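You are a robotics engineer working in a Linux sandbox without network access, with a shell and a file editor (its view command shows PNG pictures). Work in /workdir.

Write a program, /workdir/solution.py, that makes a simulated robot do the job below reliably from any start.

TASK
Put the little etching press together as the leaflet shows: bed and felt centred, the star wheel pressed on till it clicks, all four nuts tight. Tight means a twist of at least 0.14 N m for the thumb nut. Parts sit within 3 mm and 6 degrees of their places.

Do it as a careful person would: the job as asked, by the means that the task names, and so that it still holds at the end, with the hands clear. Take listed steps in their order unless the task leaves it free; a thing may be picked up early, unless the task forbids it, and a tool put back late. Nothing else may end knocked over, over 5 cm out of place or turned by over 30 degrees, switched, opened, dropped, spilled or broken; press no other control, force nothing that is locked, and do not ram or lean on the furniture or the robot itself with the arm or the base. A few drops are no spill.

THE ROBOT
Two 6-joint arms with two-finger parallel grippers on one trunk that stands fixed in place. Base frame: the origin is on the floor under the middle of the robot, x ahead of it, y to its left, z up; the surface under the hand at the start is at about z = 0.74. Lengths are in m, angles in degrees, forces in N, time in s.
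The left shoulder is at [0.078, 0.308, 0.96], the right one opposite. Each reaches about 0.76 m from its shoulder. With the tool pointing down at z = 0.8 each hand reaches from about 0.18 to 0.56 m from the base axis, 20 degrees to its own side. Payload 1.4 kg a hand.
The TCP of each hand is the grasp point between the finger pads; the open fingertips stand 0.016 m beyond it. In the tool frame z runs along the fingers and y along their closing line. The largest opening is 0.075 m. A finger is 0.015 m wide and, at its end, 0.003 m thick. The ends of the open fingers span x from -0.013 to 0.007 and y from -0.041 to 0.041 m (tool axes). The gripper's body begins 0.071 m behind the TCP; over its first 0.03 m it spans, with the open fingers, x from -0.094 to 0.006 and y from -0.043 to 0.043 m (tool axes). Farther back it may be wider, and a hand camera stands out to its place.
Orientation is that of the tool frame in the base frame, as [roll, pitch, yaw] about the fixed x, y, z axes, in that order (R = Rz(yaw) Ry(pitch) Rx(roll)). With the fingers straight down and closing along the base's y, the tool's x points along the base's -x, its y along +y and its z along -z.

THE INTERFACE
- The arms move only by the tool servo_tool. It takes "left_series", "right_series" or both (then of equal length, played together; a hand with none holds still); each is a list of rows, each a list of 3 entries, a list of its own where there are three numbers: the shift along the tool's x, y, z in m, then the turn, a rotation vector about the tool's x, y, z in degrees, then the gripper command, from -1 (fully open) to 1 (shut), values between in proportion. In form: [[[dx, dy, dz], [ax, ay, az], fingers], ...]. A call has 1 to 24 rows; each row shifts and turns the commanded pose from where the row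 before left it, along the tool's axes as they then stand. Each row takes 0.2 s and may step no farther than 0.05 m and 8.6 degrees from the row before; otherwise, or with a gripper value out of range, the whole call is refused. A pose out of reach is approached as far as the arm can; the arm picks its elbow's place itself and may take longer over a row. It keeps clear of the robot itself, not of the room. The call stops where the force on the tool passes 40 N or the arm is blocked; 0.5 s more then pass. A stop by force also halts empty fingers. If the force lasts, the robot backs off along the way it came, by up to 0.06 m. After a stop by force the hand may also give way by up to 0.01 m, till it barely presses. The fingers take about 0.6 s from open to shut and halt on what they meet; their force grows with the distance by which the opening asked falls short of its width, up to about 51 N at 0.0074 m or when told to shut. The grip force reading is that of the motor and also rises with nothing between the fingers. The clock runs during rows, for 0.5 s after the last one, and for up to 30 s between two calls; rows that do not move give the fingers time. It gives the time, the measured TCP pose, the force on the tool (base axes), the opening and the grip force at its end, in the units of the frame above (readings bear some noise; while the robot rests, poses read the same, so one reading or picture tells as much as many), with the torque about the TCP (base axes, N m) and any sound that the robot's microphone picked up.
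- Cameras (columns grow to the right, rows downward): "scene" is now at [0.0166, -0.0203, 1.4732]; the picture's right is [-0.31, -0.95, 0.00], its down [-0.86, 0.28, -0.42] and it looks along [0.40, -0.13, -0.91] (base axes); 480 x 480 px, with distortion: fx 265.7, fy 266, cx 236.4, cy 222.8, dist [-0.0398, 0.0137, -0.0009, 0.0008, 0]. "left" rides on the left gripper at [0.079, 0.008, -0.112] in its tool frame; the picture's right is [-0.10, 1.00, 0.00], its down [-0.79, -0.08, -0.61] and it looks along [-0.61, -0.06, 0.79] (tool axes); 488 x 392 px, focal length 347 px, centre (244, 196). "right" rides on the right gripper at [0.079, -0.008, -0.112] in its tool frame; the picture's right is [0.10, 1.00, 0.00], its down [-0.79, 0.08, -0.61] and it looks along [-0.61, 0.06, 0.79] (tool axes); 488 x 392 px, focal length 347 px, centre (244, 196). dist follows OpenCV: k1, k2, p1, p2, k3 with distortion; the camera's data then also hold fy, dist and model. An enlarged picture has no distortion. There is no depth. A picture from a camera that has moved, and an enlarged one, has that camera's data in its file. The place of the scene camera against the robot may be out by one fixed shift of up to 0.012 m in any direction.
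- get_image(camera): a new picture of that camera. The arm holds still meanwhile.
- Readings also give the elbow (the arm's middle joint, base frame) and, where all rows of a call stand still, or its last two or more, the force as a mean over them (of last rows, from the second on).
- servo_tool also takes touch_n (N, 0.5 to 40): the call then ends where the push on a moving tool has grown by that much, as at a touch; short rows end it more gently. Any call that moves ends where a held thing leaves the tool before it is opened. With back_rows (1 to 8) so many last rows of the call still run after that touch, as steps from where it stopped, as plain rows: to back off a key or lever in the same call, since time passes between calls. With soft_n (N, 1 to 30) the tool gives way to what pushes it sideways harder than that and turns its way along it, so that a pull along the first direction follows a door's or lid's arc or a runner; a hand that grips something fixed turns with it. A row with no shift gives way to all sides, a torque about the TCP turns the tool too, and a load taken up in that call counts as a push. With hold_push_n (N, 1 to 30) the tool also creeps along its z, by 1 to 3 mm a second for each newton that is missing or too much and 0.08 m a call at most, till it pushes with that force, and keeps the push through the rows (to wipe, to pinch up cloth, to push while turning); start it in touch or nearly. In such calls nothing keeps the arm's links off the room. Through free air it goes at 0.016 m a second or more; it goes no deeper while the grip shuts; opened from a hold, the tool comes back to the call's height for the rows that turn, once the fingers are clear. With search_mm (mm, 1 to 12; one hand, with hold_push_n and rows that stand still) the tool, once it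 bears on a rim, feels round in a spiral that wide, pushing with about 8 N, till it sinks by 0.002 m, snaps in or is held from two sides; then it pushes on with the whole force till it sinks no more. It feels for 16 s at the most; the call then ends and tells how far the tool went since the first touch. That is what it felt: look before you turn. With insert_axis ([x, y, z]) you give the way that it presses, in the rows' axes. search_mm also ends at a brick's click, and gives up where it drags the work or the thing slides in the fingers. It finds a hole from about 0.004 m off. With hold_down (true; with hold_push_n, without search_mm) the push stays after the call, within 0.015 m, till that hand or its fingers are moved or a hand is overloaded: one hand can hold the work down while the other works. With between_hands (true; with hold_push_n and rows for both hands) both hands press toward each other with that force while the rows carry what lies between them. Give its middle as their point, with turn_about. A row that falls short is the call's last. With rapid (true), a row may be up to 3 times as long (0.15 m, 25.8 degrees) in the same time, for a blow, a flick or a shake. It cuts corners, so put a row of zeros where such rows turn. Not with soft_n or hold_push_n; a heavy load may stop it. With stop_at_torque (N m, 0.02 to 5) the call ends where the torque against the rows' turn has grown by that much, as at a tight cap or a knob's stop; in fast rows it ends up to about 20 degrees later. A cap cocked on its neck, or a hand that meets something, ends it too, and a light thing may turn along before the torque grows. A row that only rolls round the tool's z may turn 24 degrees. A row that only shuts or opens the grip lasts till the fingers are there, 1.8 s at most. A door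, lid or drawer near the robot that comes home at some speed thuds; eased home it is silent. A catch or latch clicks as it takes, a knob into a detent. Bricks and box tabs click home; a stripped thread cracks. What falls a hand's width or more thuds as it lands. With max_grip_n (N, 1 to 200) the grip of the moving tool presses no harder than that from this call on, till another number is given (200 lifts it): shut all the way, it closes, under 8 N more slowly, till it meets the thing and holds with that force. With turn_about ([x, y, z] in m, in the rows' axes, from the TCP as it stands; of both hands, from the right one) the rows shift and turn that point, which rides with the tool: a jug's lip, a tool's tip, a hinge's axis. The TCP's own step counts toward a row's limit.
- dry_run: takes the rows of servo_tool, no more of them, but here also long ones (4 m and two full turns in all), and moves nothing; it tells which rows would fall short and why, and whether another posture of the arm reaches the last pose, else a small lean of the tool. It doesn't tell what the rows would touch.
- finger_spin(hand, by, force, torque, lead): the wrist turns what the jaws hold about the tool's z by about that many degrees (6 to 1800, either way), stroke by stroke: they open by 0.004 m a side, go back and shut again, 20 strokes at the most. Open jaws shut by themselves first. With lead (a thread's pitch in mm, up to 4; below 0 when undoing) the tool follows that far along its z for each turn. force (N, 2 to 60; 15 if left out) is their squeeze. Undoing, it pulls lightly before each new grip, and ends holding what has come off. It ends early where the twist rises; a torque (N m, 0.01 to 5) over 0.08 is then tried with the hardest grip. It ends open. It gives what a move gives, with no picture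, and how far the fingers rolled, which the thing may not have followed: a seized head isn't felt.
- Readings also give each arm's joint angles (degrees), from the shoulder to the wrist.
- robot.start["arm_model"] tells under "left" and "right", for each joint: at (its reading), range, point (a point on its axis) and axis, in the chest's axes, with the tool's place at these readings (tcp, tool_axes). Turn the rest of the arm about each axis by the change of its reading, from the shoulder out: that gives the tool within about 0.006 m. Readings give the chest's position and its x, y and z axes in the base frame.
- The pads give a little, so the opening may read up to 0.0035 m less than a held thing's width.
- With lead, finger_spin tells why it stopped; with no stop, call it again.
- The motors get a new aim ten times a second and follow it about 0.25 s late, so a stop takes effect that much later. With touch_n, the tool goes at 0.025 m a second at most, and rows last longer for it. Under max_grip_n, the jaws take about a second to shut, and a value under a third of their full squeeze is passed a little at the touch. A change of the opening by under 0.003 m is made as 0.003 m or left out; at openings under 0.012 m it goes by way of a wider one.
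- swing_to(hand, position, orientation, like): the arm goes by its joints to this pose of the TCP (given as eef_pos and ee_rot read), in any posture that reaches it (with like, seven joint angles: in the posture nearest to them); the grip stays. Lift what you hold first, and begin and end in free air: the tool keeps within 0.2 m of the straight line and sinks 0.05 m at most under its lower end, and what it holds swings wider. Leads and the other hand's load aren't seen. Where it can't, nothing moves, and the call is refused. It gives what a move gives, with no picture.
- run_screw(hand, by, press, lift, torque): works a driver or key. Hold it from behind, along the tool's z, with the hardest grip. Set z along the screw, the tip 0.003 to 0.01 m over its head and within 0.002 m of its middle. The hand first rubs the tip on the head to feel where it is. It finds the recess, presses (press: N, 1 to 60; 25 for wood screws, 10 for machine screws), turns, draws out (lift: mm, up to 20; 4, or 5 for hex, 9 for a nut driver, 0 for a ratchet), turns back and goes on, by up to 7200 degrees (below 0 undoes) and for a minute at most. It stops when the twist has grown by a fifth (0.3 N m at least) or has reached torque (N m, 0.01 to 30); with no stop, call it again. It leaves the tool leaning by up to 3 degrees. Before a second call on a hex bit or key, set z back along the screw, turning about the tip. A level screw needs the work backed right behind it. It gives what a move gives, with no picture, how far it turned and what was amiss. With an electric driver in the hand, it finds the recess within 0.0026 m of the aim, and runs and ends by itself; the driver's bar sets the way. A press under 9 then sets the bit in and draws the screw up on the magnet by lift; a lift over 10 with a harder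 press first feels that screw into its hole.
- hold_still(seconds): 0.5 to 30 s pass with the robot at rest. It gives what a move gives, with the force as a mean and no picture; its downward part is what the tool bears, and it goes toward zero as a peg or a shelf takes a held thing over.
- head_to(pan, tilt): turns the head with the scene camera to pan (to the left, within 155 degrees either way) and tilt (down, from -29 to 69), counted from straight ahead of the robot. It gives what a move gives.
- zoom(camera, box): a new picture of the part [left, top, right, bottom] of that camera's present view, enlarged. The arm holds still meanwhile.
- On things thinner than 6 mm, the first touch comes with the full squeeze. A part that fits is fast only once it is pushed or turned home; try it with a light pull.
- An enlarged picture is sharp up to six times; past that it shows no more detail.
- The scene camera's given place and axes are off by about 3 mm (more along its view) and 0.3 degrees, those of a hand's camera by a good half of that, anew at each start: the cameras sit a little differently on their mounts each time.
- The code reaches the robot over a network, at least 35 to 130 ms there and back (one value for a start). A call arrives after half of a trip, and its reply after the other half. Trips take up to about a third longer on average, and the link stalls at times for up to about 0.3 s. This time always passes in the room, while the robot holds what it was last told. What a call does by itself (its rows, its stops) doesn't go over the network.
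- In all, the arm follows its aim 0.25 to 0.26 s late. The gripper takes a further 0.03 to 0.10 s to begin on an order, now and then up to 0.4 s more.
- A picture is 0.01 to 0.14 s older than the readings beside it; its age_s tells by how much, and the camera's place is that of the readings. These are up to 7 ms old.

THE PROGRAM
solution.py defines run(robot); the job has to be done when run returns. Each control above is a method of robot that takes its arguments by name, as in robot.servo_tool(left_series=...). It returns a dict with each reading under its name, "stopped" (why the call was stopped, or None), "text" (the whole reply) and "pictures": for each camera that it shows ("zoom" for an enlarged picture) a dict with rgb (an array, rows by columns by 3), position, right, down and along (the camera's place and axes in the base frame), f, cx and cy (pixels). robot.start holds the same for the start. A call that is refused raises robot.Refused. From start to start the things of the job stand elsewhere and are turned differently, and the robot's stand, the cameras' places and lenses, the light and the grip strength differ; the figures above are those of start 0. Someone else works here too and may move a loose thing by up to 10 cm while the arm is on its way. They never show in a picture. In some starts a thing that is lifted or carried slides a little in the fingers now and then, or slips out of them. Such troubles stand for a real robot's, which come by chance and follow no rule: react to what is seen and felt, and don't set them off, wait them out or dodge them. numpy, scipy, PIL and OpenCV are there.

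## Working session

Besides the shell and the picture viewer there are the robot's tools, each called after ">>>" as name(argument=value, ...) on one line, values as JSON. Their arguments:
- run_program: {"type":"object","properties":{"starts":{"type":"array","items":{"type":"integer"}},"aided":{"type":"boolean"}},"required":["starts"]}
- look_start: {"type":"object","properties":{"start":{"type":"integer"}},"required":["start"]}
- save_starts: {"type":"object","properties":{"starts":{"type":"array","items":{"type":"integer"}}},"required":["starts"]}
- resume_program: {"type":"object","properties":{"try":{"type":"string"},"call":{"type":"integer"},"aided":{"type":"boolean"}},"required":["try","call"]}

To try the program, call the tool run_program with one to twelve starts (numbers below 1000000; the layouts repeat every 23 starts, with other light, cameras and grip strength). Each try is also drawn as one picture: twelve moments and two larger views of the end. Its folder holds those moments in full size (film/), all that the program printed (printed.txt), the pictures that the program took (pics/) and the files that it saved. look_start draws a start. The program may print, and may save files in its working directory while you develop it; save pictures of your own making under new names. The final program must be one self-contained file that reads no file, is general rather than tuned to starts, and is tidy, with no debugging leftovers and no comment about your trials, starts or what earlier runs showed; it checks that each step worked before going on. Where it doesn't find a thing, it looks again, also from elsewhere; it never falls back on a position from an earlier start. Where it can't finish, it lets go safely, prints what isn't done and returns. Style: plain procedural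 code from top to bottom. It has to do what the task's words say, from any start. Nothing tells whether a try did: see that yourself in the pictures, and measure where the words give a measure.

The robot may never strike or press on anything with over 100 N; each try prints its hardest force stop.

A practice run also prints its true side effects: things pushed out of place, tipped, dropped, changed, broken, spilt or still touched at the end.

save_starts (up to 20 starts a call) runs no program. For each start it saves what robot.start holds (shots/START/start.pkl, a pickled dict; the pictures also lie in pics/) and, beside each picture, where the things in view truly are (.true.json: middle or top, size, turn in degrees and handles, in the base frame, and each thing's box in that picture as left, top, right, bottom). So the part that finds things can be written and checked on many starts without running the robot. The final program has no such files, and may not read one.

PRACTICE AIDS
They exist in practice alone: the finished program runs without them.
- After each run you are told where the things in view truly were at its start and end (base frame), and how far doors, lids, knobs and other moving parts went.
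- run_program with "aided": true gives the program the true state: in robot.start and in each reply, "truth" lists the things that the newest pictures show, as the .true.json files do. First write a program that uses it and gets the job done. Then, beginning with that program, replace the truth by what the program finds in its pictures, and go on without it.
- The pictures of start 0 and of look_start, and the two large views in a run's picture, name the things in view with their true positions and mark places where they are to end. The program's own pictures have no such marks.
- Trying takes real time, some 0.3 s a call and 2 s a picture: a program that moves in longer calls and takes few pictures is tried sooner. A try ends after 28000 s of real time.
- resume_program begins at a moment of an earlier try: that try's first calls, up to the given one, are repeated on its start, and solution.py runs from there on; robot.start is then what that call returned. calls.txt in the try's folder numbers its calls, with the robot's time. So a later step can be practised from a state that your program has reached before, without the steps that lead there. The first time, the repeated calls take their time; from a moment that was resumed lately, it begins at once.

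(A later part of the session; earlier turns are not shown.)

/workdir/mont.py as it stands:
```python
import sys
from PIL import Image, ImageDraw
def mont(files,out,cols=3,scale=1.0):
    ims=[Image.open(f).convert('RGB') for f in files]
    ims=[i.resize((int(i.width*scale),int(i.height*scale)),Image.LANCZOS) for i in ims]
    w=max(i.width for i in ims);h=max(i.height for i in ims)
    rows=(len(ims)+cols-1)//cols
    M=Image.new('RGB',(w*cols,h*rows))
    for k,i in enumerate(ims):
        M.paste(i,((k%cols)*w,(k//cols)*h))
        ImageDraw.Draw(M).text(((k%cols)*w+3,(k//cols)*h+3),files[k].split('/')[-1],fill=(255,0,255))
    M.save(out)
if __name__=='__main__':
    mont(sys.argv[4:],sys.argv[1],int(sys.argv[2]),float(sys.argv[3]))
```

View /tmp/a.png

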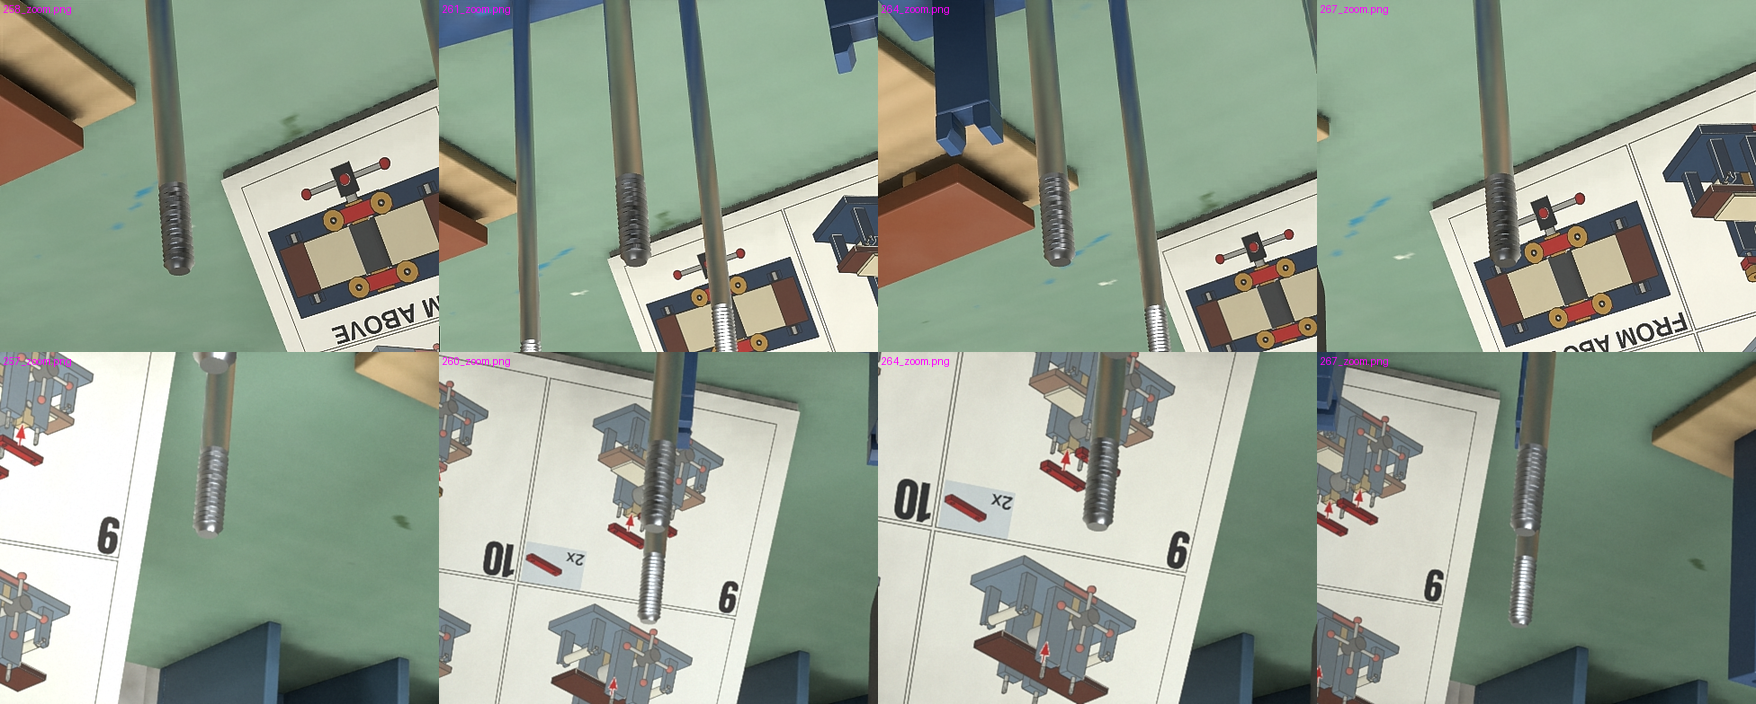

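```bash
cd /workdir && ls -la . dev runs shots | head -100 && cat dev/basic.py
```

```text
.:
total 36
drwxr-xr-x  7 agent agent 4096 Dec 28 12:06 .
drwxr-xr-x 22 root  root  4096 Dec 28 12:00 ..
drwxr-xr-x  3 agent agent 4096 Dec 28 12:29 dev
-rw-r--r--  1 agent agent  646 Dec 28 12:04 mont.py
drwxr-xr-x  2 agent agent 4096 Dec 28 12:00 pics
drwxr-xr-x 11 agent agent 4096 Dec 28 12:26 runs
drwxr-xr-x 22 agent agent 4096 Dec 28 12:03 shots
-rw-r--r--  1 agent agent 1290 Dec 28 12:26 solution.py
drwxr-xr-x  3 agent agent 4096 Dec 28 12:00 start0

dev:
total 60
drwxr-xr-x 3 agent agent 4096 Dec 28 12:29 .
drwxr-xr-x 7 agent agent 4096 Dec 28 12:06 ..
drwxr-xr-x 2 agent agent 4096 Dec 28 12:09 __pycache__
-rw-r--r-- 1 agent agent 3806 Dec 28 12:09 basic.py
-rw-r--r-- 1 agent agent 1135 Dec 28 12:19 cal1.py
-rw-r--r-- 1 agent agent  968 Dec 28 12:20 cal2.py
-rw-r--r-- 1 agent agent 1990 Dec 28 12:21 cal3.py
-rw-r--r-- 1 agent agent  743 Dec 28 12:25 cal4.py
-rw-r--r-- 1 agent agent 1305 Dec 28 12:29 cal5.py
-rw-r--r-- 1 agent agent 2603 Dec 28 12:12 geo1.py
-rw-r--r-- 1 agent agent 3006 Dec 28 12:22 geo2.py
-rw-r--r-- 1 agent agent  636 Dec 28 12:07 kin0.py
-rw-r--r-- 1 agent agent 2196 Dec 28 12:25 t.py
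-rw-r--r-- 1 agent agent 7110 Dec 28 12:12 vis0.py

runs:
total 44
drwxr-xr-x 11 agent agent 4096 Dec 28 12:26 .
drwxr-xr-x  7 agent agent 4096 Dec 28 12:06 ..
drwxr-xr-x  3 agent agent 4096 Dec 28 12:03 002_start1
drwxr-xr-x  4 agent agent 4096 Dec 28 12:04 003_start0
drwxr-xr-x  4 agent agent 4096 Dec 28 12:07 004_start0
drwxr-xr-x  4 agent agent 4096 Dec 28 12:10 005_start0
drwxr-xr-x  4 agent agent 4096 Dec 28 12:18 006_start0
drwxr-xr-x  4 agent agent 4096 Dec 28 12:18 006_start11
drwxr-xr-x  4 agent agent 4096 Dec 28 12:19 006_start7
drwxr-xr-x  4 agent agent 4096 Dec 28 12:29 007_start19
drwxr-xr-x  4 agent agent 4096 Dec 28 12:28 007_start5

shots:
total 88
drwxr-xr-x 22 agent agent 4096 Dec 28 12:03 .
drwxr-xr-x  7 agent agent 4096 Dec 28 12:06 ..
drwxr-xr-x  3 agent agent 4096 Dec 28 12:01 0
drwxr-xr-x  3 agent agent 4096 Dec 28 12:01 1
drwxr-xr-x  3 agent agent 4096 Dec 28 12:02 10
drwxr-xr-x  3 agent agent 4096 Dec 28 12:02 11
drwxr-xr-x  3 agent agent 4096 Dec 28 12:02 12
drwxr-xr-x  3 agent agent 4096 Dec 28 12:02 13
drwxr-xr-x  3 agent agent 4096 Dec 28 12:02 14
drwxr-xr-x  3 agent agent 4096 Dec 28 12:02 15
drwxr-xr-x  3 agent agent 4096 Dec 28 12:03 16
drwxr-xr-x  3 agent agent 4096 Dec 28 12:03 17
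drwxr-xr-x  3 agent agent 4096 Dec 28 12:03 18
drwxr-xr-x  3 agent agent 4096 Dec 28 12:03 19
drwxr-xr-x  3 agent agent 4096 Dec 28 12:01 2
drwxr-xr-x  3 agent agent 4096 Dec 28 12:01 3
drwxr-xr-x  3 agent agent 4096 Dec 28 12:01 4
drwxr-xr-x  3 agent agent 4096 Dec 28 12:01 5
drwxr-xr-x  3 agent agent 4096 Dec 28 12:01 6
drwxr-xr-x  3 agent agent 4096 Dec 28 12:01 7
drwxr-xr-x  3 agent agent 4096 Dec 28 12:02 8
drwxr-xr-x  3 agent agent 4096 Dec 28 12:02 9
import numpy as np, time
from scipy.spatial.transform import Rotation as Rot
np.set_printoptions(precision=4,suppress=True,linewidth=200)
def pose(p,R):
    T=np.eye(4);T[:3,:3]=R;T[:3,3]=p;return T
def rv(v): return Rot.from_rotvec(v,degrees=True).as_matrix()
def lg(R): return Rot.from_matrix(R).as_rotvec(degrees=True)
DOWN=np.diag([-1.,1,-1])
def down(yaw=0,pitch=0): return rv([0,0,yaw])@rv([0,-pitch,0])@DOWN
def read(r,h): return pose(r[h+'_eef_pos'],Rot.from_euler('xyz',r[h+'_ee_rot'],degrees=True).as_matrix())
def rows(A,B,g,step=0.04,ang=8):
    d=B[:3,3]-A[:3,3]; w=lg(A[:3,:3].T@B[:3,:3])
    n=int(max(1,np.ceil(np.linalg.norm(d)/step),np.ceil(np.linalg.norm(w)/ang)))
    out=[];R=A[:3,:3]
    for i in range(n):
        out.append([(R.T@d/n).tolist(),(w/n).tolist(),g]);R=R@rv(w/n)
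    return out
def err(A,B): return np.r_[(B[:3,3]-A[:3,3])*1000,lg(B[:3,:3]@A[:3,:3].T)].round(2)

SIDE={'left':1,'right':-1}
L1,L2,DEL=0.264,np.hypot(0.06,0.245),np.degrees(np.arctan2(0.06,0.245))
LO=np.array([-148,-88,DEL,-88,-88,-118.]);HI=np.array([148,118,175,88,88,118.])
def Rx(a): return rv([a,0,0])
def Ry(a): return rv([0,a,0])
def Rz(a): return rv([0,0,a])
def joints(r,h):
    q=np.array(r[h+'_joint angles']);s=-SIDE[h]
    return np.array([s*q[0],q[1],q[3],q[4],s*(q[5]-90),s*q[6]])
def fk(h,u):
    R=Rz(u[0]);p=np.array([0.06,0.3*SIDE[h],0.96])+R@[0.02,0,0]
    R=R@Ry(u[1]);p=p+R@[0,0,L1]
    R=R@Ry(u[2]);p=p+R@[-0.06,0,0.245]
    R=R@Ry(u[3]);p=p+R@[0,0,0.074]
    R=R@Rx(u[4])@Rz(u[5])
    return pose(p+R@[0.044,0,0.1662],R)
def ik(h,T):
    R=T[:3,:3];W=T[:3,3]-R@[0.044,0,0.1662]-[0.06,0.3*SIDE[h],0.96]
    a=np.degrees(np.arctan2(W[1],W[0]));M=Rz(-a)@R
    phi=np.arctan2(M[0,2],M[2,2]);s=np.degrees(np.arcsin(np.clip(-M[1,2],-1,1)));u6=np.degrees(np.arctan2(M[1,0],M[1,1]))
    r=np.hypot(W[0],W[1])-0.02-0.074*np.sin(phi);z=W[2]-0.074*np.cos(phi)
    c=(r*r+z*z-L1*L1-L2*L2)/(2*L1*L2)
    e=np.arccos(np.clip(c,-1,1))
    q2=np.degrees(np.arctan2(r,z)-np.arctan2(L2*np.sin(e),L1+L2*np.cos(e)));q3=np.degrees(e)+DEL
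    u=np.array([a,q2,q3,(np.degrees(phi)-q2-q3+180)%360-180,s,u6])
    m=min((u-LO).min(),(HI-u).min())
    return u,(m if c<1 else -(c-1)*500)
class Arm:
    def __init__(s,robot,h):
        s.robot=robot;s.h=h;s.r=robot.start;s.C=read(s.r,h);s.g=-1
    def send(s,rr,T,**k):
        for i in range(0,len(rr),24):
            s.r=s.robot.servo_tool(**{s.h+'_series':rr[i:i+24]},**k)
            if s.r['stopped'] or 'short' in s.r['text']:
                print('STOP',s.r['stopped'],[l for l in s.r['text'].split('\n') if 'short' in l]);s.C=read(s.r,s.h);return s.r
        s.C=T;return s.r
    def line(s,T,step=0.03,still=1,**k):
        return s.send(rows(s.C,T,s.g,step)+[[[0,0,0],[0,0,0],s.g]]*still,T,**k)
    def jmove(s,T,still=2):
        u0,_=ik(s.h,s.C);u1,m=ik(s.h,T);assert m>0,(u1,m)
        n=int(np.ceil(max(np.abs(u1-u0).max()/6,1)));A=s.C;rr=[]
        for i in range(1,n+1):
            B=fk(s.h,u0+(u1-u0)*i/n);rr+=rows(A,B,s.g,0.045);A=B
        return s.send(rr+[[[0,0,0],[0,0,0],s.g]]*still,T)
    def grip(s,g,**k):
        s.g=g;return s.send([[[0,0,0],[0,0,0],g]],s.C,**k)
    def T(s): return read(s.r,s.h)
def cam_in_tool(h):
    s=SIDE[h];al=np.array([-0.61,-0.06*s,0.79]);al/=np.linalg.norm(al)
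    return np.array([0.079,0.008*s,-0.112]),al
def view(h,P,dist,yaw,pitch):
    R=down(yaw,pitch);c,al=cam_in_tool(h)
    return pose(np.array(P)-R@(c+al*dist),R)
def proj(p,P):
    d=np.array(P)-p['position'];z=d@p['along']
    return np.array([p['cx']+p['f']*(d@p['right'])/z,p['cy']+p['f']*(d@p['down'])/z])
def zoom_at(robot,cam,pic,P,k):
    H,W=pic['rgb'].shape[:2];c=proj(pic,P);w,hh=W/k/2,H/k/2
    c=np.clip(c,[w,hh],[W-w,H-hh])
    return robot.zoom(camera=cam,box=[float(c[0]-w),float(c[1]-hh),float(c[0]+w),float(c[1]+hh)])
```

```bash
cd /workdir && cat dev/vis0.py dev/geo1.py dev/geo2.py dev/cal2.py; cat solution.py
```

```text
import cv2
from basic import *
cv2.setNumThreads(1)
def unit(v): v=np.asarray(v,float);return v/np.linalg.norm(v,axis=-1,keepdims=True)
def inv(T): return pose(-T[:3,:3].T@T[:3,3],T[:3,:3].T)
def app(T,P): return np.asarray(P)@T[:3,:3].T+T[:3,3]
def count(L,step): return max(1,int(round(L/step)))
AX={'z':[0,1,2],'y':[0,2,1],'x':[2,0,1]}
def hull(V):
    from scipy.spatial import ConvexHull
    E=ConvexHull(V).equations;_,i=np.unique(E.round(7),axis=0,return_index=True);return E[i]
def prism(poly,lo,hi,axis='z'):
    A=np.array([[a,b,lo] for a,b in poly],float)[:,AX[axis]]/1000;B=np.array([[a,b,hi] for a,b in poly],float)[:,AX[axis]]/1000
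    L=[(A[i-1],A[i]) for i in range(len(A))]+[(B[i-1],B[i]) for i in range(len(A))]+list(zip(A,B))
    return dict(lines=L,verts=np.r_[A,B])
def box(x0,x1,y0,y1,z0,z1): return prism([(x0,y0),(x1,y0),(x1,y1),(x0,y1)],z0,z1)
def perp(d):
    a=unit(np.cross(d,[0,0,1.] if abs(d[2])<0.9 else [1.,0,0]));return a,np.cross(d,a)
def circle(c,d,r,n):
    a,b=perp(d);t=np.arange(n)[:,None]*2*np.pi/n
    return c+r*(a*np.cos(t)+b*np.sin(t)),b*np.cos(t)-a*np.sin(t)
def rod(a,b,r):
    a,b,r=np.array(a)/1000,np.array(b)/1000,r/1000;d=unit(b-a)
    return dict(rods=[(a,b,r)],rings=[(a,d,r),(b,d,r)],verts=np.r_[circle(a,d,r,12)[0],circle(b,d,r,12)[0]])
def ring(c,d,r): return dict(rings=[(np.array(c)/1000,unit(d),r/1000)])
def ball(c,r):
    c=np.array(c)/1000;r/=1000
    return dict(balls=[(c,r)],verts=np.concatenate([circle(c,d,r,8)[0] for d in np.eye(3)]))
def shape(pieces,step=0.002):
    P,D=[],[]
    for p in pieces:
        for a,b in p.get('lines',[]):
            n=count(np.linalg.norm(b-a),step);P.append(a+(b-a)*((np.arange(n)+.5)/n)[:,None]);D.append(np.tile(unit(b-a),(n,1)))
        for c,d,r in p.get('rings',[]):
            x,y=circle(c,d,r,max(10,count(2*np.pi*r,step)));P.append(x);D.append(y)
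    H=[hull(p['verts']) for p in pieces if 'verts' in p]
    return dict(P=np.concatenate(P),D=np.concatenate(D),step=step,rods=sum((p.get('rods',[]) for p in pieces),[]),balls=sum((p.get('balls',[]) for p in pieces),[]),planes=np.concatenate(H),starts=np.cumsum([0]+[len(h) for h in H[:-1]]))
def outline(S,eye):
    P,D=[S['P']],[S['D']]
    for a,b,r in S['rods']:
        d=unit(b-a);e=eye-a;e=e-d*(e@d);L=np.linalg.norm(e);e/=L;k=min(r/L,.99);n=count(np.linalg.norm(b-a),S['step'])
        for s in (1,-1):
            P.append(a+r*(e*k+s*np.cross(d,e)*np.sqrt(1-k*k))+(b-a)*((np.arange(n)+.5)/n)[:,None]);D.append(np.tile(d,(n,1)))
    for c,r in S['balls']:
        x,y=circle(c,unit(eye-c),r,max(10,count(2*np.pi*r,S['step'])));P.append(x);D.append(y)
    return np.concatenate(P),np.concatenate(D)
def hidden(S,P,eye,slack=0.00012):
    N=S['planes'];e=N[:,:3]@eye+N[:,3]+slack;p=P@N[:,:3].T+N[:,3]+slack
    den=e-p;t=e/np.where(np.abs(den)<1e-12,1e-12,den)
    t0=np.maximum.reduceat(np.where(den>0,t,0),S['starts'],axis=1);t1=np.minimum.reduceat(np.where(den<=0,np.where(np.abs(den)<1e-12,np.where(e>0,-1,1),t),1),S['starts'],axis=1)
    return (np.maximum(t0,0)<np.minimum(t1,1)).any(1)
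def campose(p):
    U,_,V=np.linalg.svd(np.c_[p['right'],p['down'],p['along']]);return pose(p['position'],U@V)
def pix(p,X): return X[...,:2]/X[...,2:]*p['f']+[p['cx'],p['cy']]
def samples(S,p,T,occ=()):
    eye=inv(T)[:3,3];P,D=outline(S,eye);X=app(T,P);uv=pix(p,X);H,W=p['rgb'].shape[:2]
    ok=(X[:,2]>0.02)&(uv[:,0]>3)&(uv[:,0]<W-4)&(uv[:,1]>3)&(uv[:,1]<H-4)
    i=np.flatnonzero(ok);i=i[~hidden(S,P[i],eye)]
    for S2,T2 in occ:
        Ti=inv(T2);i=i[~hidden(S2,app(Ti,X[i]),Ti[:3,3])]
    t=pix(p,app(T,P[i]+D[i]*1e-4))-uv[i];L=np.linalg.norm(t,axis=1)+1e-9
    return P[i],uv[i],np.c_[-t[:,1],t[:,0]]/L[:,None],np.minimum(1,L*S['step']/1e-4/3),i
def prep(p):
    if 'img' not in p: p['img']=cv2.GaussianBlur(p['rgb'].astype(np.float32),(0,0),0.8)
    return p['img']
PIX0=0.5
def edges(p,uv,n,R,K=4):
    s=np.arange(-R-2,R+3,dtype=np.float32);t=np.c_[n[:,1],-n[:,0]];prof=0
    for k in (-1.5,0,1.5):
        g=(uv-PIX0+t*k)[:,None,:]+n[:,None,:]*s[None,:,None]
        prof=prof+cv2.remap(prep(p),g[...,0].astype(np.float32),g[...,1].astype(np.float32),cv2.INTER_LINEAR,borderMode=cv2.BORDER_REPLICATE)/3
    G=np.linalg.norm(prof[:,2:]-prof[:,:-2],axis=2)/2
    a,b,c=G[:,:-2],G[:,1:-1],G[:,2:]
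    st=np.where((b>a)&(b>=c),b,0);off=s[2:-2]+0.5*(a-c)/np.minimum(a-2*b+c,-1e-6)
    j=np.argsort(-st,axis=1)[:,:K];st=np.take_along_axis(st,j,1)
    return np.take_along_axis(off,j,1)*(st>0),st**2/(st**2+5.0**2)
def jac(p,X,n,c):
    g=np.c_[n*p['f']/X[:,2:],-(n*X[:,:2]).sum(1)*p['f']/X[:,2]**2]
    return np.c_[g,np.cross(X-c,g)]
def nudge(T,d,c):
    R=Rot.from_rotvec(d[3:]).as_matrix();return pose(c+d[:3]-R@c,R)@T
def shift_search(p,uv,n,R,k=2):
    img=cv2.resize(prep(p),None,fx=1/k,fy=1/k,interpolation=cv2.INTER_AREA);gx,gy=cv2.Sobel(img,-1,1,0)/8,cv2.Sobel(img,-1,0,1)/8
    r=int(R/k);b=np.round(np.arctan2(n[:,1],n[:,0])/np.pi*8).astype(int)%8;A=np.zeros((2*r+1,2*r+1),np.float32);q=np.round(uv/k-.5).astype(int)
    for o in np.unique(b):
        c,s=np.cos(o*np.pi/8),np.sin(o*np.pi/8);a=((gx*c+gy*s)**2).sum(2);x=((gy*c-gx*s)**2).sum(2)
        m=cv2.copyMakeBorder(cv2.GaussianBlur((a/(a+4*x+25)).astype(np.float32),(0,0),1),r,r+1,r,r+1,cv2.BORDER_CONSTANT,value=0.1)
        for u,v in q[b==o]: A+=m[v:v+2*r+1,u:u+2*r+1]
    v,u=np.unravel_index(A.argmax(),A.shape);return (np.array([u,v])-r)*k,A.max()/len(uv)
def fit(S,p,T,R=60,occ=(),sig=(0.02,0.1)):
    if R>20:
        P,uv,n,w,_=samples(S,p,T,occ);d,_=shift_search(p,uv,n,R);m=uv.mean(0)
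        a=unit(np.r_[(m-[p['cx'],p['cy']])/p['f'],1]);b=unit(np.r_[(m+d-[p['cx'],p['cy']])/p['f'],1])
        T=nudge(T,np.r_[0,0,0,np.cross(a,b)],np.zeros(3))
    L0=np.diag(1/np.repeat(sig,3)**2);tot=np.zeros(6)
    for rng,sigs in ((20,(8,6,4,3)),(10,(3,2.5,2,1.5)),(5,(1.5,1,1,.8))):
        P,uv,n,w,idx=samples(S,p,T,occ);off,st=edges(p,uv,n,rng)
        for sg in np.repeat(sigs,2):
            X=app(T,P);c=X.mean(0);r=off-((pix(p,X)-uv)*n).sum(1)[:,None]
            k=st*np.exp(-0.5*(r/sg)**2);k=k/(k.sum(1,keepdims=True)+0.15);W=k.sum(1)*w/sg**2;J=jac(p,X,n,c)
            d=np.linalg.solve(J.T@(J*W[:,None])+L0,J.T@((k*r).sum(1)*w/sg**2)-L0@tot);tot+=d;T=nudge(T,d,c)
    j=k.argmax(1);o=off[np.arange(len(j)),j]
    return T,dict(score=(k.sum(1)*w).sum()/w.sum(),P=P,idx=idx,n=n,hit=uv+n*o[:,None],w=k.max(1)*w,r=r[np.arange(len(j)),j])
def draw(p,S,T,occ=(),k=2,img=None,col=(255,0,255)):
    if img is None: img=cv2.resize(p['rgb'],None,fx=k,fy=k,interpolation=cv2.INTER_CUBIC)
    for u,v in samples(S,p,T,occ)[1]*k-0.5: cv2.circle(img,(int(u*16),int(v*16)),14,col,-1,cv2.LINE_AA,4)
    return img
def save(ims,f,cols=2):
    h=max(i.shape[0] for i in ims);w=max(i.shape[1] for i in ims);M=np.zeros((h*((len(ims)+cols-1)//cols),w*cols,3),np.uint8)
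    for k,i in enumerate(ims): M[k//cols*h:k//cols*h+i.shape[0],k%cols*w:k%cols*w+i.shape[1]]=i
    cv2.imwrite(f,M[...,::-1])
def loadpic(f):
    import json
    p={k:(np.array(v) if isinstance(v,list) else v) for k,v in json.load(open(f+'.json')).items()};p['rgb']=cv2.imread(f+'.png')[...,::-1].copy();return p
import sys,pickle;sys.path.insert(0,'/workdir/dev')
import vis0
from vis0 import *
from scipy.optimize import least_squares
G=dict(h=12,rx=28,ry=38,rr=3,rt=155,px=78,pw=8,py=35.5,pt=4.5,pz=68,sw=3.5,sz=56,red=30,r0=2,r1=10,ryy=51.5,w=50)
def base(g):
    Ps=[box(-105,105,-g['w'],g['w'],0,g['h']),box(-g['red'],g['red'],-g['ryy'],-g['w'],g['r0'],g['r1'])]
    for sx in (1,-1):
        for sy in (1,-1):
            Ps.append(rod([sx*g['rx'],sy*g['ry'],g['h']],[sx*g['rx'],sy*g['ry'],g['rt']],g['rr']))
            x,y=sx*g['px'],sy*g['py']
            Ps.append(box(x-g['pw'],x+g['pw'],y-g['pt'],y+g['pt'],g['h'],g['sz']))
            Ps.append(box(x-g['pw'],x-g['sw'],y-g['pt'],y+g['pt'],g['sz'],g['pz']))
            Ps.append(box(x+g['sw'],x+g['pw'],y-g['pt'],y+g['pt'],g['sz'],g['pz']))
    return shape(Ps)
def calib(make,G,views,fixed=(),R=60,rounds=3):
    Ts=[];keys=[k for k in G if k not in fixed]
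    Ts=[T for p,T in views]
    for it in range(rounds):
        cache=[];orig=lambda L,s:max(1,int(round(L/s)))
        vis0.count=lambda L,s:(cache.append(orig(L,s)),cache[-1])[1]
        S=make(G);c0=list(cache);cache.clear();outline(S,np.ones(3));c1=list(cache);vis0.count=orig
        F=[fit(S,p,T,R if it==0 else 0) for (p,_),T in zip(views,Ts)];Ts=[f[0] for f in F]
        def res(x):
            g=dict(G,**dict(zip(keys,x)));i=iter(c0);vis0.count=lambda L,s:next(i);S=make(g);out=[]
            for k,((p,_),(T,f)) in enumerate(zip(views,F)):
                i=iter(c1);T=nudge(T,x[len(keys)+6*k:][:6]/1000,T[:3,3]);P=outline(S,inv(T)[:3,3])[0][f['idx']]
                out.append(((pix(p,app(T,P))-f['hit'])*f['n']).sum(1)*np.sqrt(f['w']))
            vis0.count=orig
            return np.concatenate(out+[(x[:len(keys)]-[G[k] for k in keys])*0.3,x[len(keys):]*0.02])
        x=least_squares(res,np.r_[[G[k] for k in keys],np.zeros(6*len(views))],loss='soft_l1',f_scale=0.5,max_nfev=4,diff_step=1e-4,x_scale=1).x
        G=dict(G,**dict(zip(keys,x)));Ts=[nudge(T,x[len(keys)+6*k:][:6]/1000,T[:3,3]) for k,T in enumerate(Ts)]
        print({k:round(float(v),2) for k,v in G.items()},[round(float(f[1]['score']),2) for f in F])
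    return G,Ts
if __name__=='__main__':
    log=pickle.load(open('runs/005_start0/log.pkl','rb'))
    TB=pose([0.382,-0.158,0.74],Rz(-4))
    pics=[log[i][2]['pictures']['zoom'] for i in range(1,16,2)]+[loadpic('runs/003_start0/pics/008_zoom')]
    G,Ts=calib(base,G,[(p,inv(campose(p))@TB) for p in pics],R=70)
    S=base(G)
    for p,T in zip(pics,Ts): print(err(campose(p),TB@inv(T)))
    save([draw(pics[i],S,Ts[i]) for i in (1,3,7,8)],'/tmp/a.png')
import sys,pickle;sys.path.insert(0,'/workdir/dev')
from geo1 import *
Z='runs/005_start0/pics/%03d_zoom';SZ='runs/003_start0/pics/%03d_zoom'
ER=pose([0.0008,-0.0018,-0.0025],np.eye(3))
def go(make,G,TW,files,fixed,R=90,hand=None,show=(0,1)):
    V=[]
    for f in files:
        p=loadpic(f);C=campose(p)
        if '003_start0' in f: C=pose([0.0014,-0.0003,0.0073],np.eye(3))@pose(C[:3,3],rv([.49,.54,.04])@C[:3,:3])
        else:
            X=pose([0.079,0.008*SIDE[hand],-0.112],rv([-28.43,-31.37,91.77] if hand=='left' else [-30.57,-27.73,81.1]))
            u,_=ik(hand,C@inv(X));C=fk(hand,u+np.array([1.77,2.6,-1.45,4.1,-.05,2.25] if hand=='left' else [-.65,1.3,-1.4,2.6,-.2,-.48]))@X
        V.append((p,inv(C)@TW))
    G,Ts=calib(make,G,V,fixed,R=R,rounds=4);S=make(G)
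    return [draw(V[i][0],S,Ts[i],k=1.3) for i in show]
def cheek(g):
    s,c,h=g['s'],g['c'],112
    P=[box(-s,s,-8,8,0,g['b'])]
    for k in (1,-1): P+=[prism([(k*s,0),(k*39,0),(k*39,h),(k*(s+c),h),(k*s,h-g['cz'])],-8,8,'y'),ring([k*28,0,h],[0,0,1],g['r'])]
    return shape(P,0.0015)
def block(g):
    return shape([box(-g['a'],g['a'],-g['b'],g['b'],-14,14),box(-10,10,g['i'],g['o'],g['z'],g['t']),box(-10,10,-g['o'],-g['i'],g['z'],g['t'])],0.001)
def nut(g):
    return shape([prism([(g['R']*np.cos(a),g['R']*np.sin(a)) for a in np.arange(12)*np.pi/6+g['ph']],-7,7),ring([0,0,7],[0,0,1],g['r'])],0.001)
def roller(g):
    P=[rod([0,0,-g['b']],[0,0,g['b']],g['R']),rod([0,0,-g['l']],[0,0,-g['b']],g['r']),rod([0,0,g['b']],[0,0,g.get('m',g['l'])],g['r'])]
    if 'm' in g: P.append(rod([0,0,g['m']],[0,0,g['e']],g['q']))
    return shape(P,0.001)
def wheel(g):
    P=[rod([0,0,0],[0,0,32],g['R'])]
    for d in np.array([[1,0],[0,1],[-1,0],[0,-1]]):
        P+=[rod([*d*(g['R']-.3),g['z']],[*d*(52-2*g['b']+1),g['z']],g['r']),ball([*d*(52-g['b']),g['z']],g['b'])]
    return shape(P,0.001)
def bar(g): return shape([box(-39,39,-8,8,-5,5),ring([g['x'],0,5],[0,0,1],g['r']),ring([-g['x'],0,5],[0,0,1],g['r'])],0.001)
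LY=lambda yaw:Rz(yaw)@Rx(90)
ims=[]
ims+=go(cheek,dict(s=6.3,c=3,cz=4,b=35,r=3.4),pose([.555,.17,.749],Rz(-90)),[Z%58,SZ%9],(),hand='left',show=(0,))
ims+=go(block,dict(a=6,b=8,i=8.8,o=11.5,z=-4,t=14),pose([.381,.218,.763],Rz(144)),[Z%62,Z%65,Z%69,Z%72],(),hand='left',show=(0,1,3))
ims+=go(nut,dict(R=12.2,r=3.3,ph=0.),pose([.297,.223,.756],Rz(25)),[Z%76,SZ%10],(),hand='left',show=(0,))
ims+=go(roller,dict(b=29,R=7,l=41,r=2.8),pose([.4,.08,.756],LY(-90)),[Z%79,SZ%9],('l',),hand='left',show=(0,))
ims+=go(roller,dict(b=29,R=15,l=47,r=6),pose([.389,-.389,.764],LY(-93)),[Z%33,Z%37,SZ%11],('l',),hand='right',show=(1,))
ims+=go(roller,dict(b=29,R=15,l=47,r=6,m=58,e=70,q=4.5),pose([.3915,-.3276,.764],LY(-93)),[Z%32,Z%36,SZ%11],('R','l'),hand='right',show=(1,))
ims+=go(wheel,dict(R=10,z=15,b=5.5,r=2.7),pose([.321,-.507,.749],Rz(99)),[Z%41,Z%44,Z%45,SZ%11],(),hand='right',show=(0,2))
ims+=go(bar,dict(x=28,r=3.4),pose([.475,.17,.762],Rz(-90)),[SZ%9,SZ%10],(),hand='right',show=(0,))
save(ims,'/tmp/a.png',3)
import sys,pickle;sys.path.insert(0,'/workdir/dev')
from vis0 import *
from scipy.optimize import least_squares
def chain(h,u):
    O=[];A=[]
    p=np.array([0.06,0.3*SIDE[h],0.96]);O.append(p);A.append([0,0,1.])
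    R=Rz(u[0]);p=p+R@[0.02,0,0];O.append(p);A.append(R[:,1])
    R=R@Ry(u[1]);p=p+R@[0,0,L1];O.append(p);A.append(R[:,1])
    R=R@Ry(u[2]);p=p+R@[-0.06,0,0.245];O.append(p);A.append(R[:,1])
    R=R@Ry(u[3]);p=p+R@[0,0,0.074];O.append(p);A.append(R[:,0]);R4=R
    R=R@Rx(u[4]);O.append(p);A.append(R[:,2]);R=R@Rz(u[5])
    return np.array(O),np.array(A),pose(p+R@[0.044,0,0.1662],R),R4
def grav(h,u):
    O,A,T,R4=chain(h,u)
    M=[(1,1.2,(O[1]+O[2])/2),(2,0.9,(O[2]+O[3])/2),(3,0.45,O[3]*.3+O[4]*.7-R4[:,0]*.04),(4,0.4,O[4]),(5,0.65,app(T,[-0.044,0,-0.09]))]
    return np.array([sum(np.cross(c-O[i],[0,0,-9.81*m])@A[i] for k,m,c in M if k>=i) for i in range(6)])
if __name__=='__main__':
  out=pickle.load(open('/tmp/cal1.pkl','rb'))
  import matplotlib
import sys,os,time,pickle
sys.path.insert(0,'/workdir/dev')
from basic import *
def run(robot):
    L,R=Arm(robot,'left'),Arm(robot,'right')
    tr=[t for t in robot.start['truth'] if t['name']=='press base'][0]
    B=np.array(tr['centre']);B[2]=0.79
    log=[]
    park={'left':pose([0.2,0.5,1.0],down(40,10)),'right':pose([0.2,-0.5,1.0],down(-40,10))}
    L.jmove(park['left']);R.jmove(park['right'])
    A=L if B[1]>0 else R
    az=np.degrees(np.arctan2(B[1]-0.3*SIDE[A.h],B[0]-0.06))
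    Rm=down(az,5)@Rz(20)
    c,al=cam_in_tool(A.h);al=rv([0,10,0])@al
    T=pose(B-Rm@(c+al*0.29),Rm);A.jmove(T);u0=ik(A.h,T)[0];print(u0,T[:3,3])
    for j in range(6):
        st=0.12 if j<3 else 0.3
        for k in [3,6,5,4,3,2,1,0,-1,-2,-3,-2,-1,0,1,2,3,4,0]:
            u=u0.copy();u[j]+=k*st
            r=A.line(fk(A.h,u),still=1)
            q=robot.get_image(camera=A.h);log.append((A.h,r,q,dict(u=u,j=j,k=k)))
    pic=q['pictures'][A.h]
    pickle.dump((tr,log),open('log.pkl','wb'))
    Rb=Rz(tr['yaw']);O=np.r_[B[:2],0.74]
    for P in ([.028,.038,.15],[-.028,-.038,.15],[.028,-.038,.15],[-.028,.038,.15]):
        P=O+Rb@P;T=view(A.h,P,0.17,az,35);T[2,3]+=0.03
        if ik(A.h,T)[1]>0:
            A.jmove(T);pic=robot.get_image(camera=A.h)['pictures'][A.h];zoom_at(robot,A.h,pic,P,3)
```

View /workdir/start0/pics/000_scene.png

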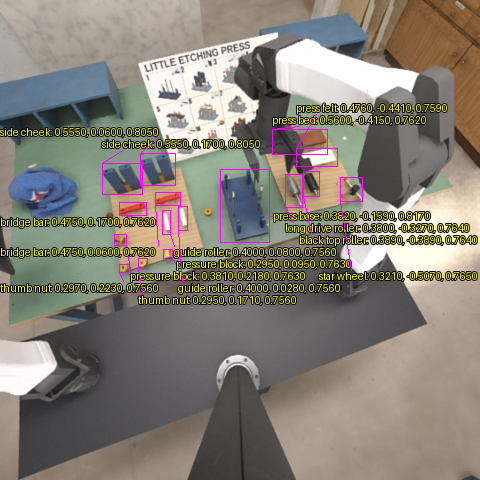

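```bash
cd /workdir && ls runs/003_start0/pics | head -60; cat shots/0/pics/000_scene.true.json | head -c 2500; echo; python3 - <<'E'
import json,glob
for s in range(20):
    t=json.load(open(f'shots/{s}/pics/000_scene.true.json'))
    t=t if isinstance(t,list) else t.get('things',t)
    b=[x for x in t if x['name']=='press base']
    print(s,[(x['centre'],x['yaw']) for x in b],len(t))
E
```

```text
000_left.json
000_left.png
000_right.json
000_right.png
000_scene.json
000_scene.png
002_scene.json
002_scene.png
003_zoom.json
003_zoom.png
004_zoom.json
004_zoom.png
005_zoom.json
005_zoom.png
006_zoom.json
006_zoom.png
007_zoom.json
007_zoom.png
008_zoom.json
008_zoom.png
009_zoom.json
009_zoom.png
010_zoom.json
010_zoom.png
011_zoom.json
011_zoom.png
{"time_s": 0.0, "things": [{"name": "press base", "centre": [0.382, -0.159, 0.817], "size": [0.21, 0.102, 0.155], "yaw": -4.0, "tilt": 0, "foot_top_z": [0.74, 0.895], "box": [220, 169, 269, 242]}, {"name": "side cheek", "centre": [0.555, 0.17, 0.805], "size": [0.078, 0.016, 0.112], "yaw": -90.0, "tilt": 0, "foot_top_z": [0.749, 0.86], "box": [102, 163, 142, 194]}, {"name": "pressure block", "centre": [0.381, 0.218, 0.763], "size": [0.02, 0.023, 0.028], "yaw": 144.0, "tilt": 0, "foot_top_z": [0.749, 0.777], "box": [114, 234, 126, 245]}, {"name": "bridge bar", "centre": [0.475, 0.17, 0.762], "size": [0.078, 0.016, 0.01], "yaw": -90.0, "tilt": 0, "foot_top_z": [0.757, 0.767], "box": [119, 202, 146, 215]}, {"name": "guide roller", "centre": [0.4, 0.08, 0.756], "size": [0.014, 0.014, 0.082], "yaw": -90.0, "tilt": 90, "foot_top_z": [0.749, 0.763], "box": [162, 210, 170, 234]}, {"name": "side cheek", "centre": [0.555, 0.06, 0.805], "size": [0.078, 0.016, 0.112], "yaw": -90.0, "tilt": 0, "foot_top_z": [0.749, 0.86], "box": [140, 153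, 175, 185]}, {"name": "pressure block", "centre": [0.295, 0.095, 0.763], "size": [0.02, 0.023, 0.028], "yaw": -94.0, "tilt": 0, "foot_top_z": [0.749, 0.777], "box": [163, 249, 172, 259]}, {"name": "bridge bar", "centre": [0.475, 0.06, 0.762], "size": [0.078, 0.016, 0.01], "yaw": -90.0, "tilt": 0, "foot_top_z": [0.757, 0.767], "box": [155, 192, 180, 205]}, {"name": "guide roller", "centre": [0.4, 0.028, 0.756], "size": [0.014, 0.014, 0.082], "yaw": -90.0, "tilt": 90, "foot_top_z": [0.749, 0.763], "box": [178, 206, 187, 230]}, {"name": "long drive roller", "centre": [0.38, -0.327, 0.764], "size": [0.03, 0.03, 0.117], "yaw": -93.0, "tilt": 90, "foot_top_z": [0.748, 0.78], "box": [285, 174, 302, 207]}, {"name": "black top roller", "centre": [0.389, -0.389, 0.764], "size": [0.03, 0.03, 0.094], "yaw": -93.0, "tilt": 90, "foot_top_z": [0.748, 0.78], "box": [303, 171, 319, 196]}, {"name": "press bed", "centre": [0.56, -0.415, 0.762], "size": [0.2, 0.056, 0.01], "yaw": -93.0, "tilt": 0, "foot_top_z": [0.757, 0.767], "box": [272, 129, 327, 154]}, {"name": "press felt", "centre": [0.476, -0.441, 0.759], "size": [0.14, 0.054, 0.005], "yaw": -93.0, "tilt": 0, "foot_top_z": [0.757, 0.762], "box": [296, 148, 337, 166]}, {"name": "star wheel", "centre": [0.321, -0.507, 0.765], "size": [0.104, 0.104, 0.032], "yaw": 99.0, "tilt": 0, "foot_top_z": [0.749, 0.781], "box": [340, 177, 362, 201]}, {"name": "thumb nut", "centre": [0.297, 0.223, 0.756], "size":
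0 [([0.382, -0.159, 0.817], -4.0)] 16
1 [([0.46, -0.132, 0.817], -164.0)] 16
2 [([0.562, 0.009, 0.817], 54.0)] 16
3 [([0.511, 0.103, 0.817], -76.0)] 16
4 [([0.581, 0.061, 0.817], -132.0)] 16
5 [([0.474, -0.121, 0.817], 30.0)] 16
6 [([0.538, -0.057, 0.817], -84.0)] 16
7 [([0.507, -0.112, 0.817], 97.0)] 16
8 [([0.531, -0.079, 0.817], -10.0)] 16
9 [([0.553, 0.027, 0.817], 90.0)] 16
10 [([0.542, -0.053, 0.817], -102.0)] 16
11 [([0.552, 0.045, 0.817], 74.0)] 16
12 [([0.456, -0.107, 0.817], -142.0)] 16
13 [([0.534, -0.055, 0.817], -80.0)] 16
14 [([0.572, -0.06, 0.817], -155.0)] 16
15 [([0.577, 0.012, 0.817], -169.0)] 16
16 [([0.548, 0.049, 0.817], 7.0)] 16
17 [([0.485, -0.163, 0.817], 0.0)] 16
18 [([0.543, 0.081, 0.817], -179.0)] 16
19 [([0.513, 0.097, 0.817], -103.0)] 16
```

```bash
cd /workdir && python3 - <<'E'
import pickle
s=pickle.load(open('shots/0/start.pkl','rb'))
print(s.keys())
print(s['text'][:3000])
E
```

```text
dict_keys(['stopped', 'text', 'time', 'left_eef_pos', 'left_ee_rot', 'left_force', 'left_torque', 'left_opening', 'left_grasp_force', 'left_joint angles', 'left_elbow', 'right_eef_pos', 'right_ee_rot', 'right_force', 'right_torque', 'right_opening', 'right_grasp_force', 'right_joint angles', 'right_elbow', 'chest position', 'chest axes', 'head pan, tilt', 'pictures', 'arm_model'])
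time: 0.0
left_eef_pos: [0.2814, 0.4258, 0.965]
left_ee_rot: [179.7, -0.7, -179.4]
left_force: [0.6, 0.2, -0.4]
left_torque: [0.02, -0.01, 0.0]
left_opening: 0.075
left_grasp_force: 0.1
left_joint angles: [-25.2, 5.3, 0.0, 102.6, 72.6, 90.5, -24.6]
left_elbow: [0.1, 0.3192, 1.223]
right_eef_pos: [0.3357, -0.2082, 0.9685]
right_ee_rot: [179.5, 0.2, -179.5]
right_force: [-0.3, 1.6, -0.5]
right_torque: [-0.03, 0.0, -0.03]
right_opening: 0.075
right_grasp_force: 0.0
right_joint angles: [15.9, 13.0, 0.0, 92.6, 74.1, 89.6, 15.4]
right_elbow: [0.1361, -0.2779, 1.217]
chest position: [0.0001, 0.0001, 0.9598]
chest axes: [[1.0, -0.0002, 0.0], [0.0002, 1.0, 0.0], [0.0, 0.0, 1.0]]
head pan, tilt: [-17.9, 65.0]
```

```bash
cd /workdir && python3 mont.py /tmp/a.png 2 1.3 runs/003_start0/pics/003_zoom.png runs/003_start0/pics/004_zoom.png runs/003_start0/pics/005_zoom.png runs/003_start0/pics/006_zoom.png
```

```text
(no output)
```

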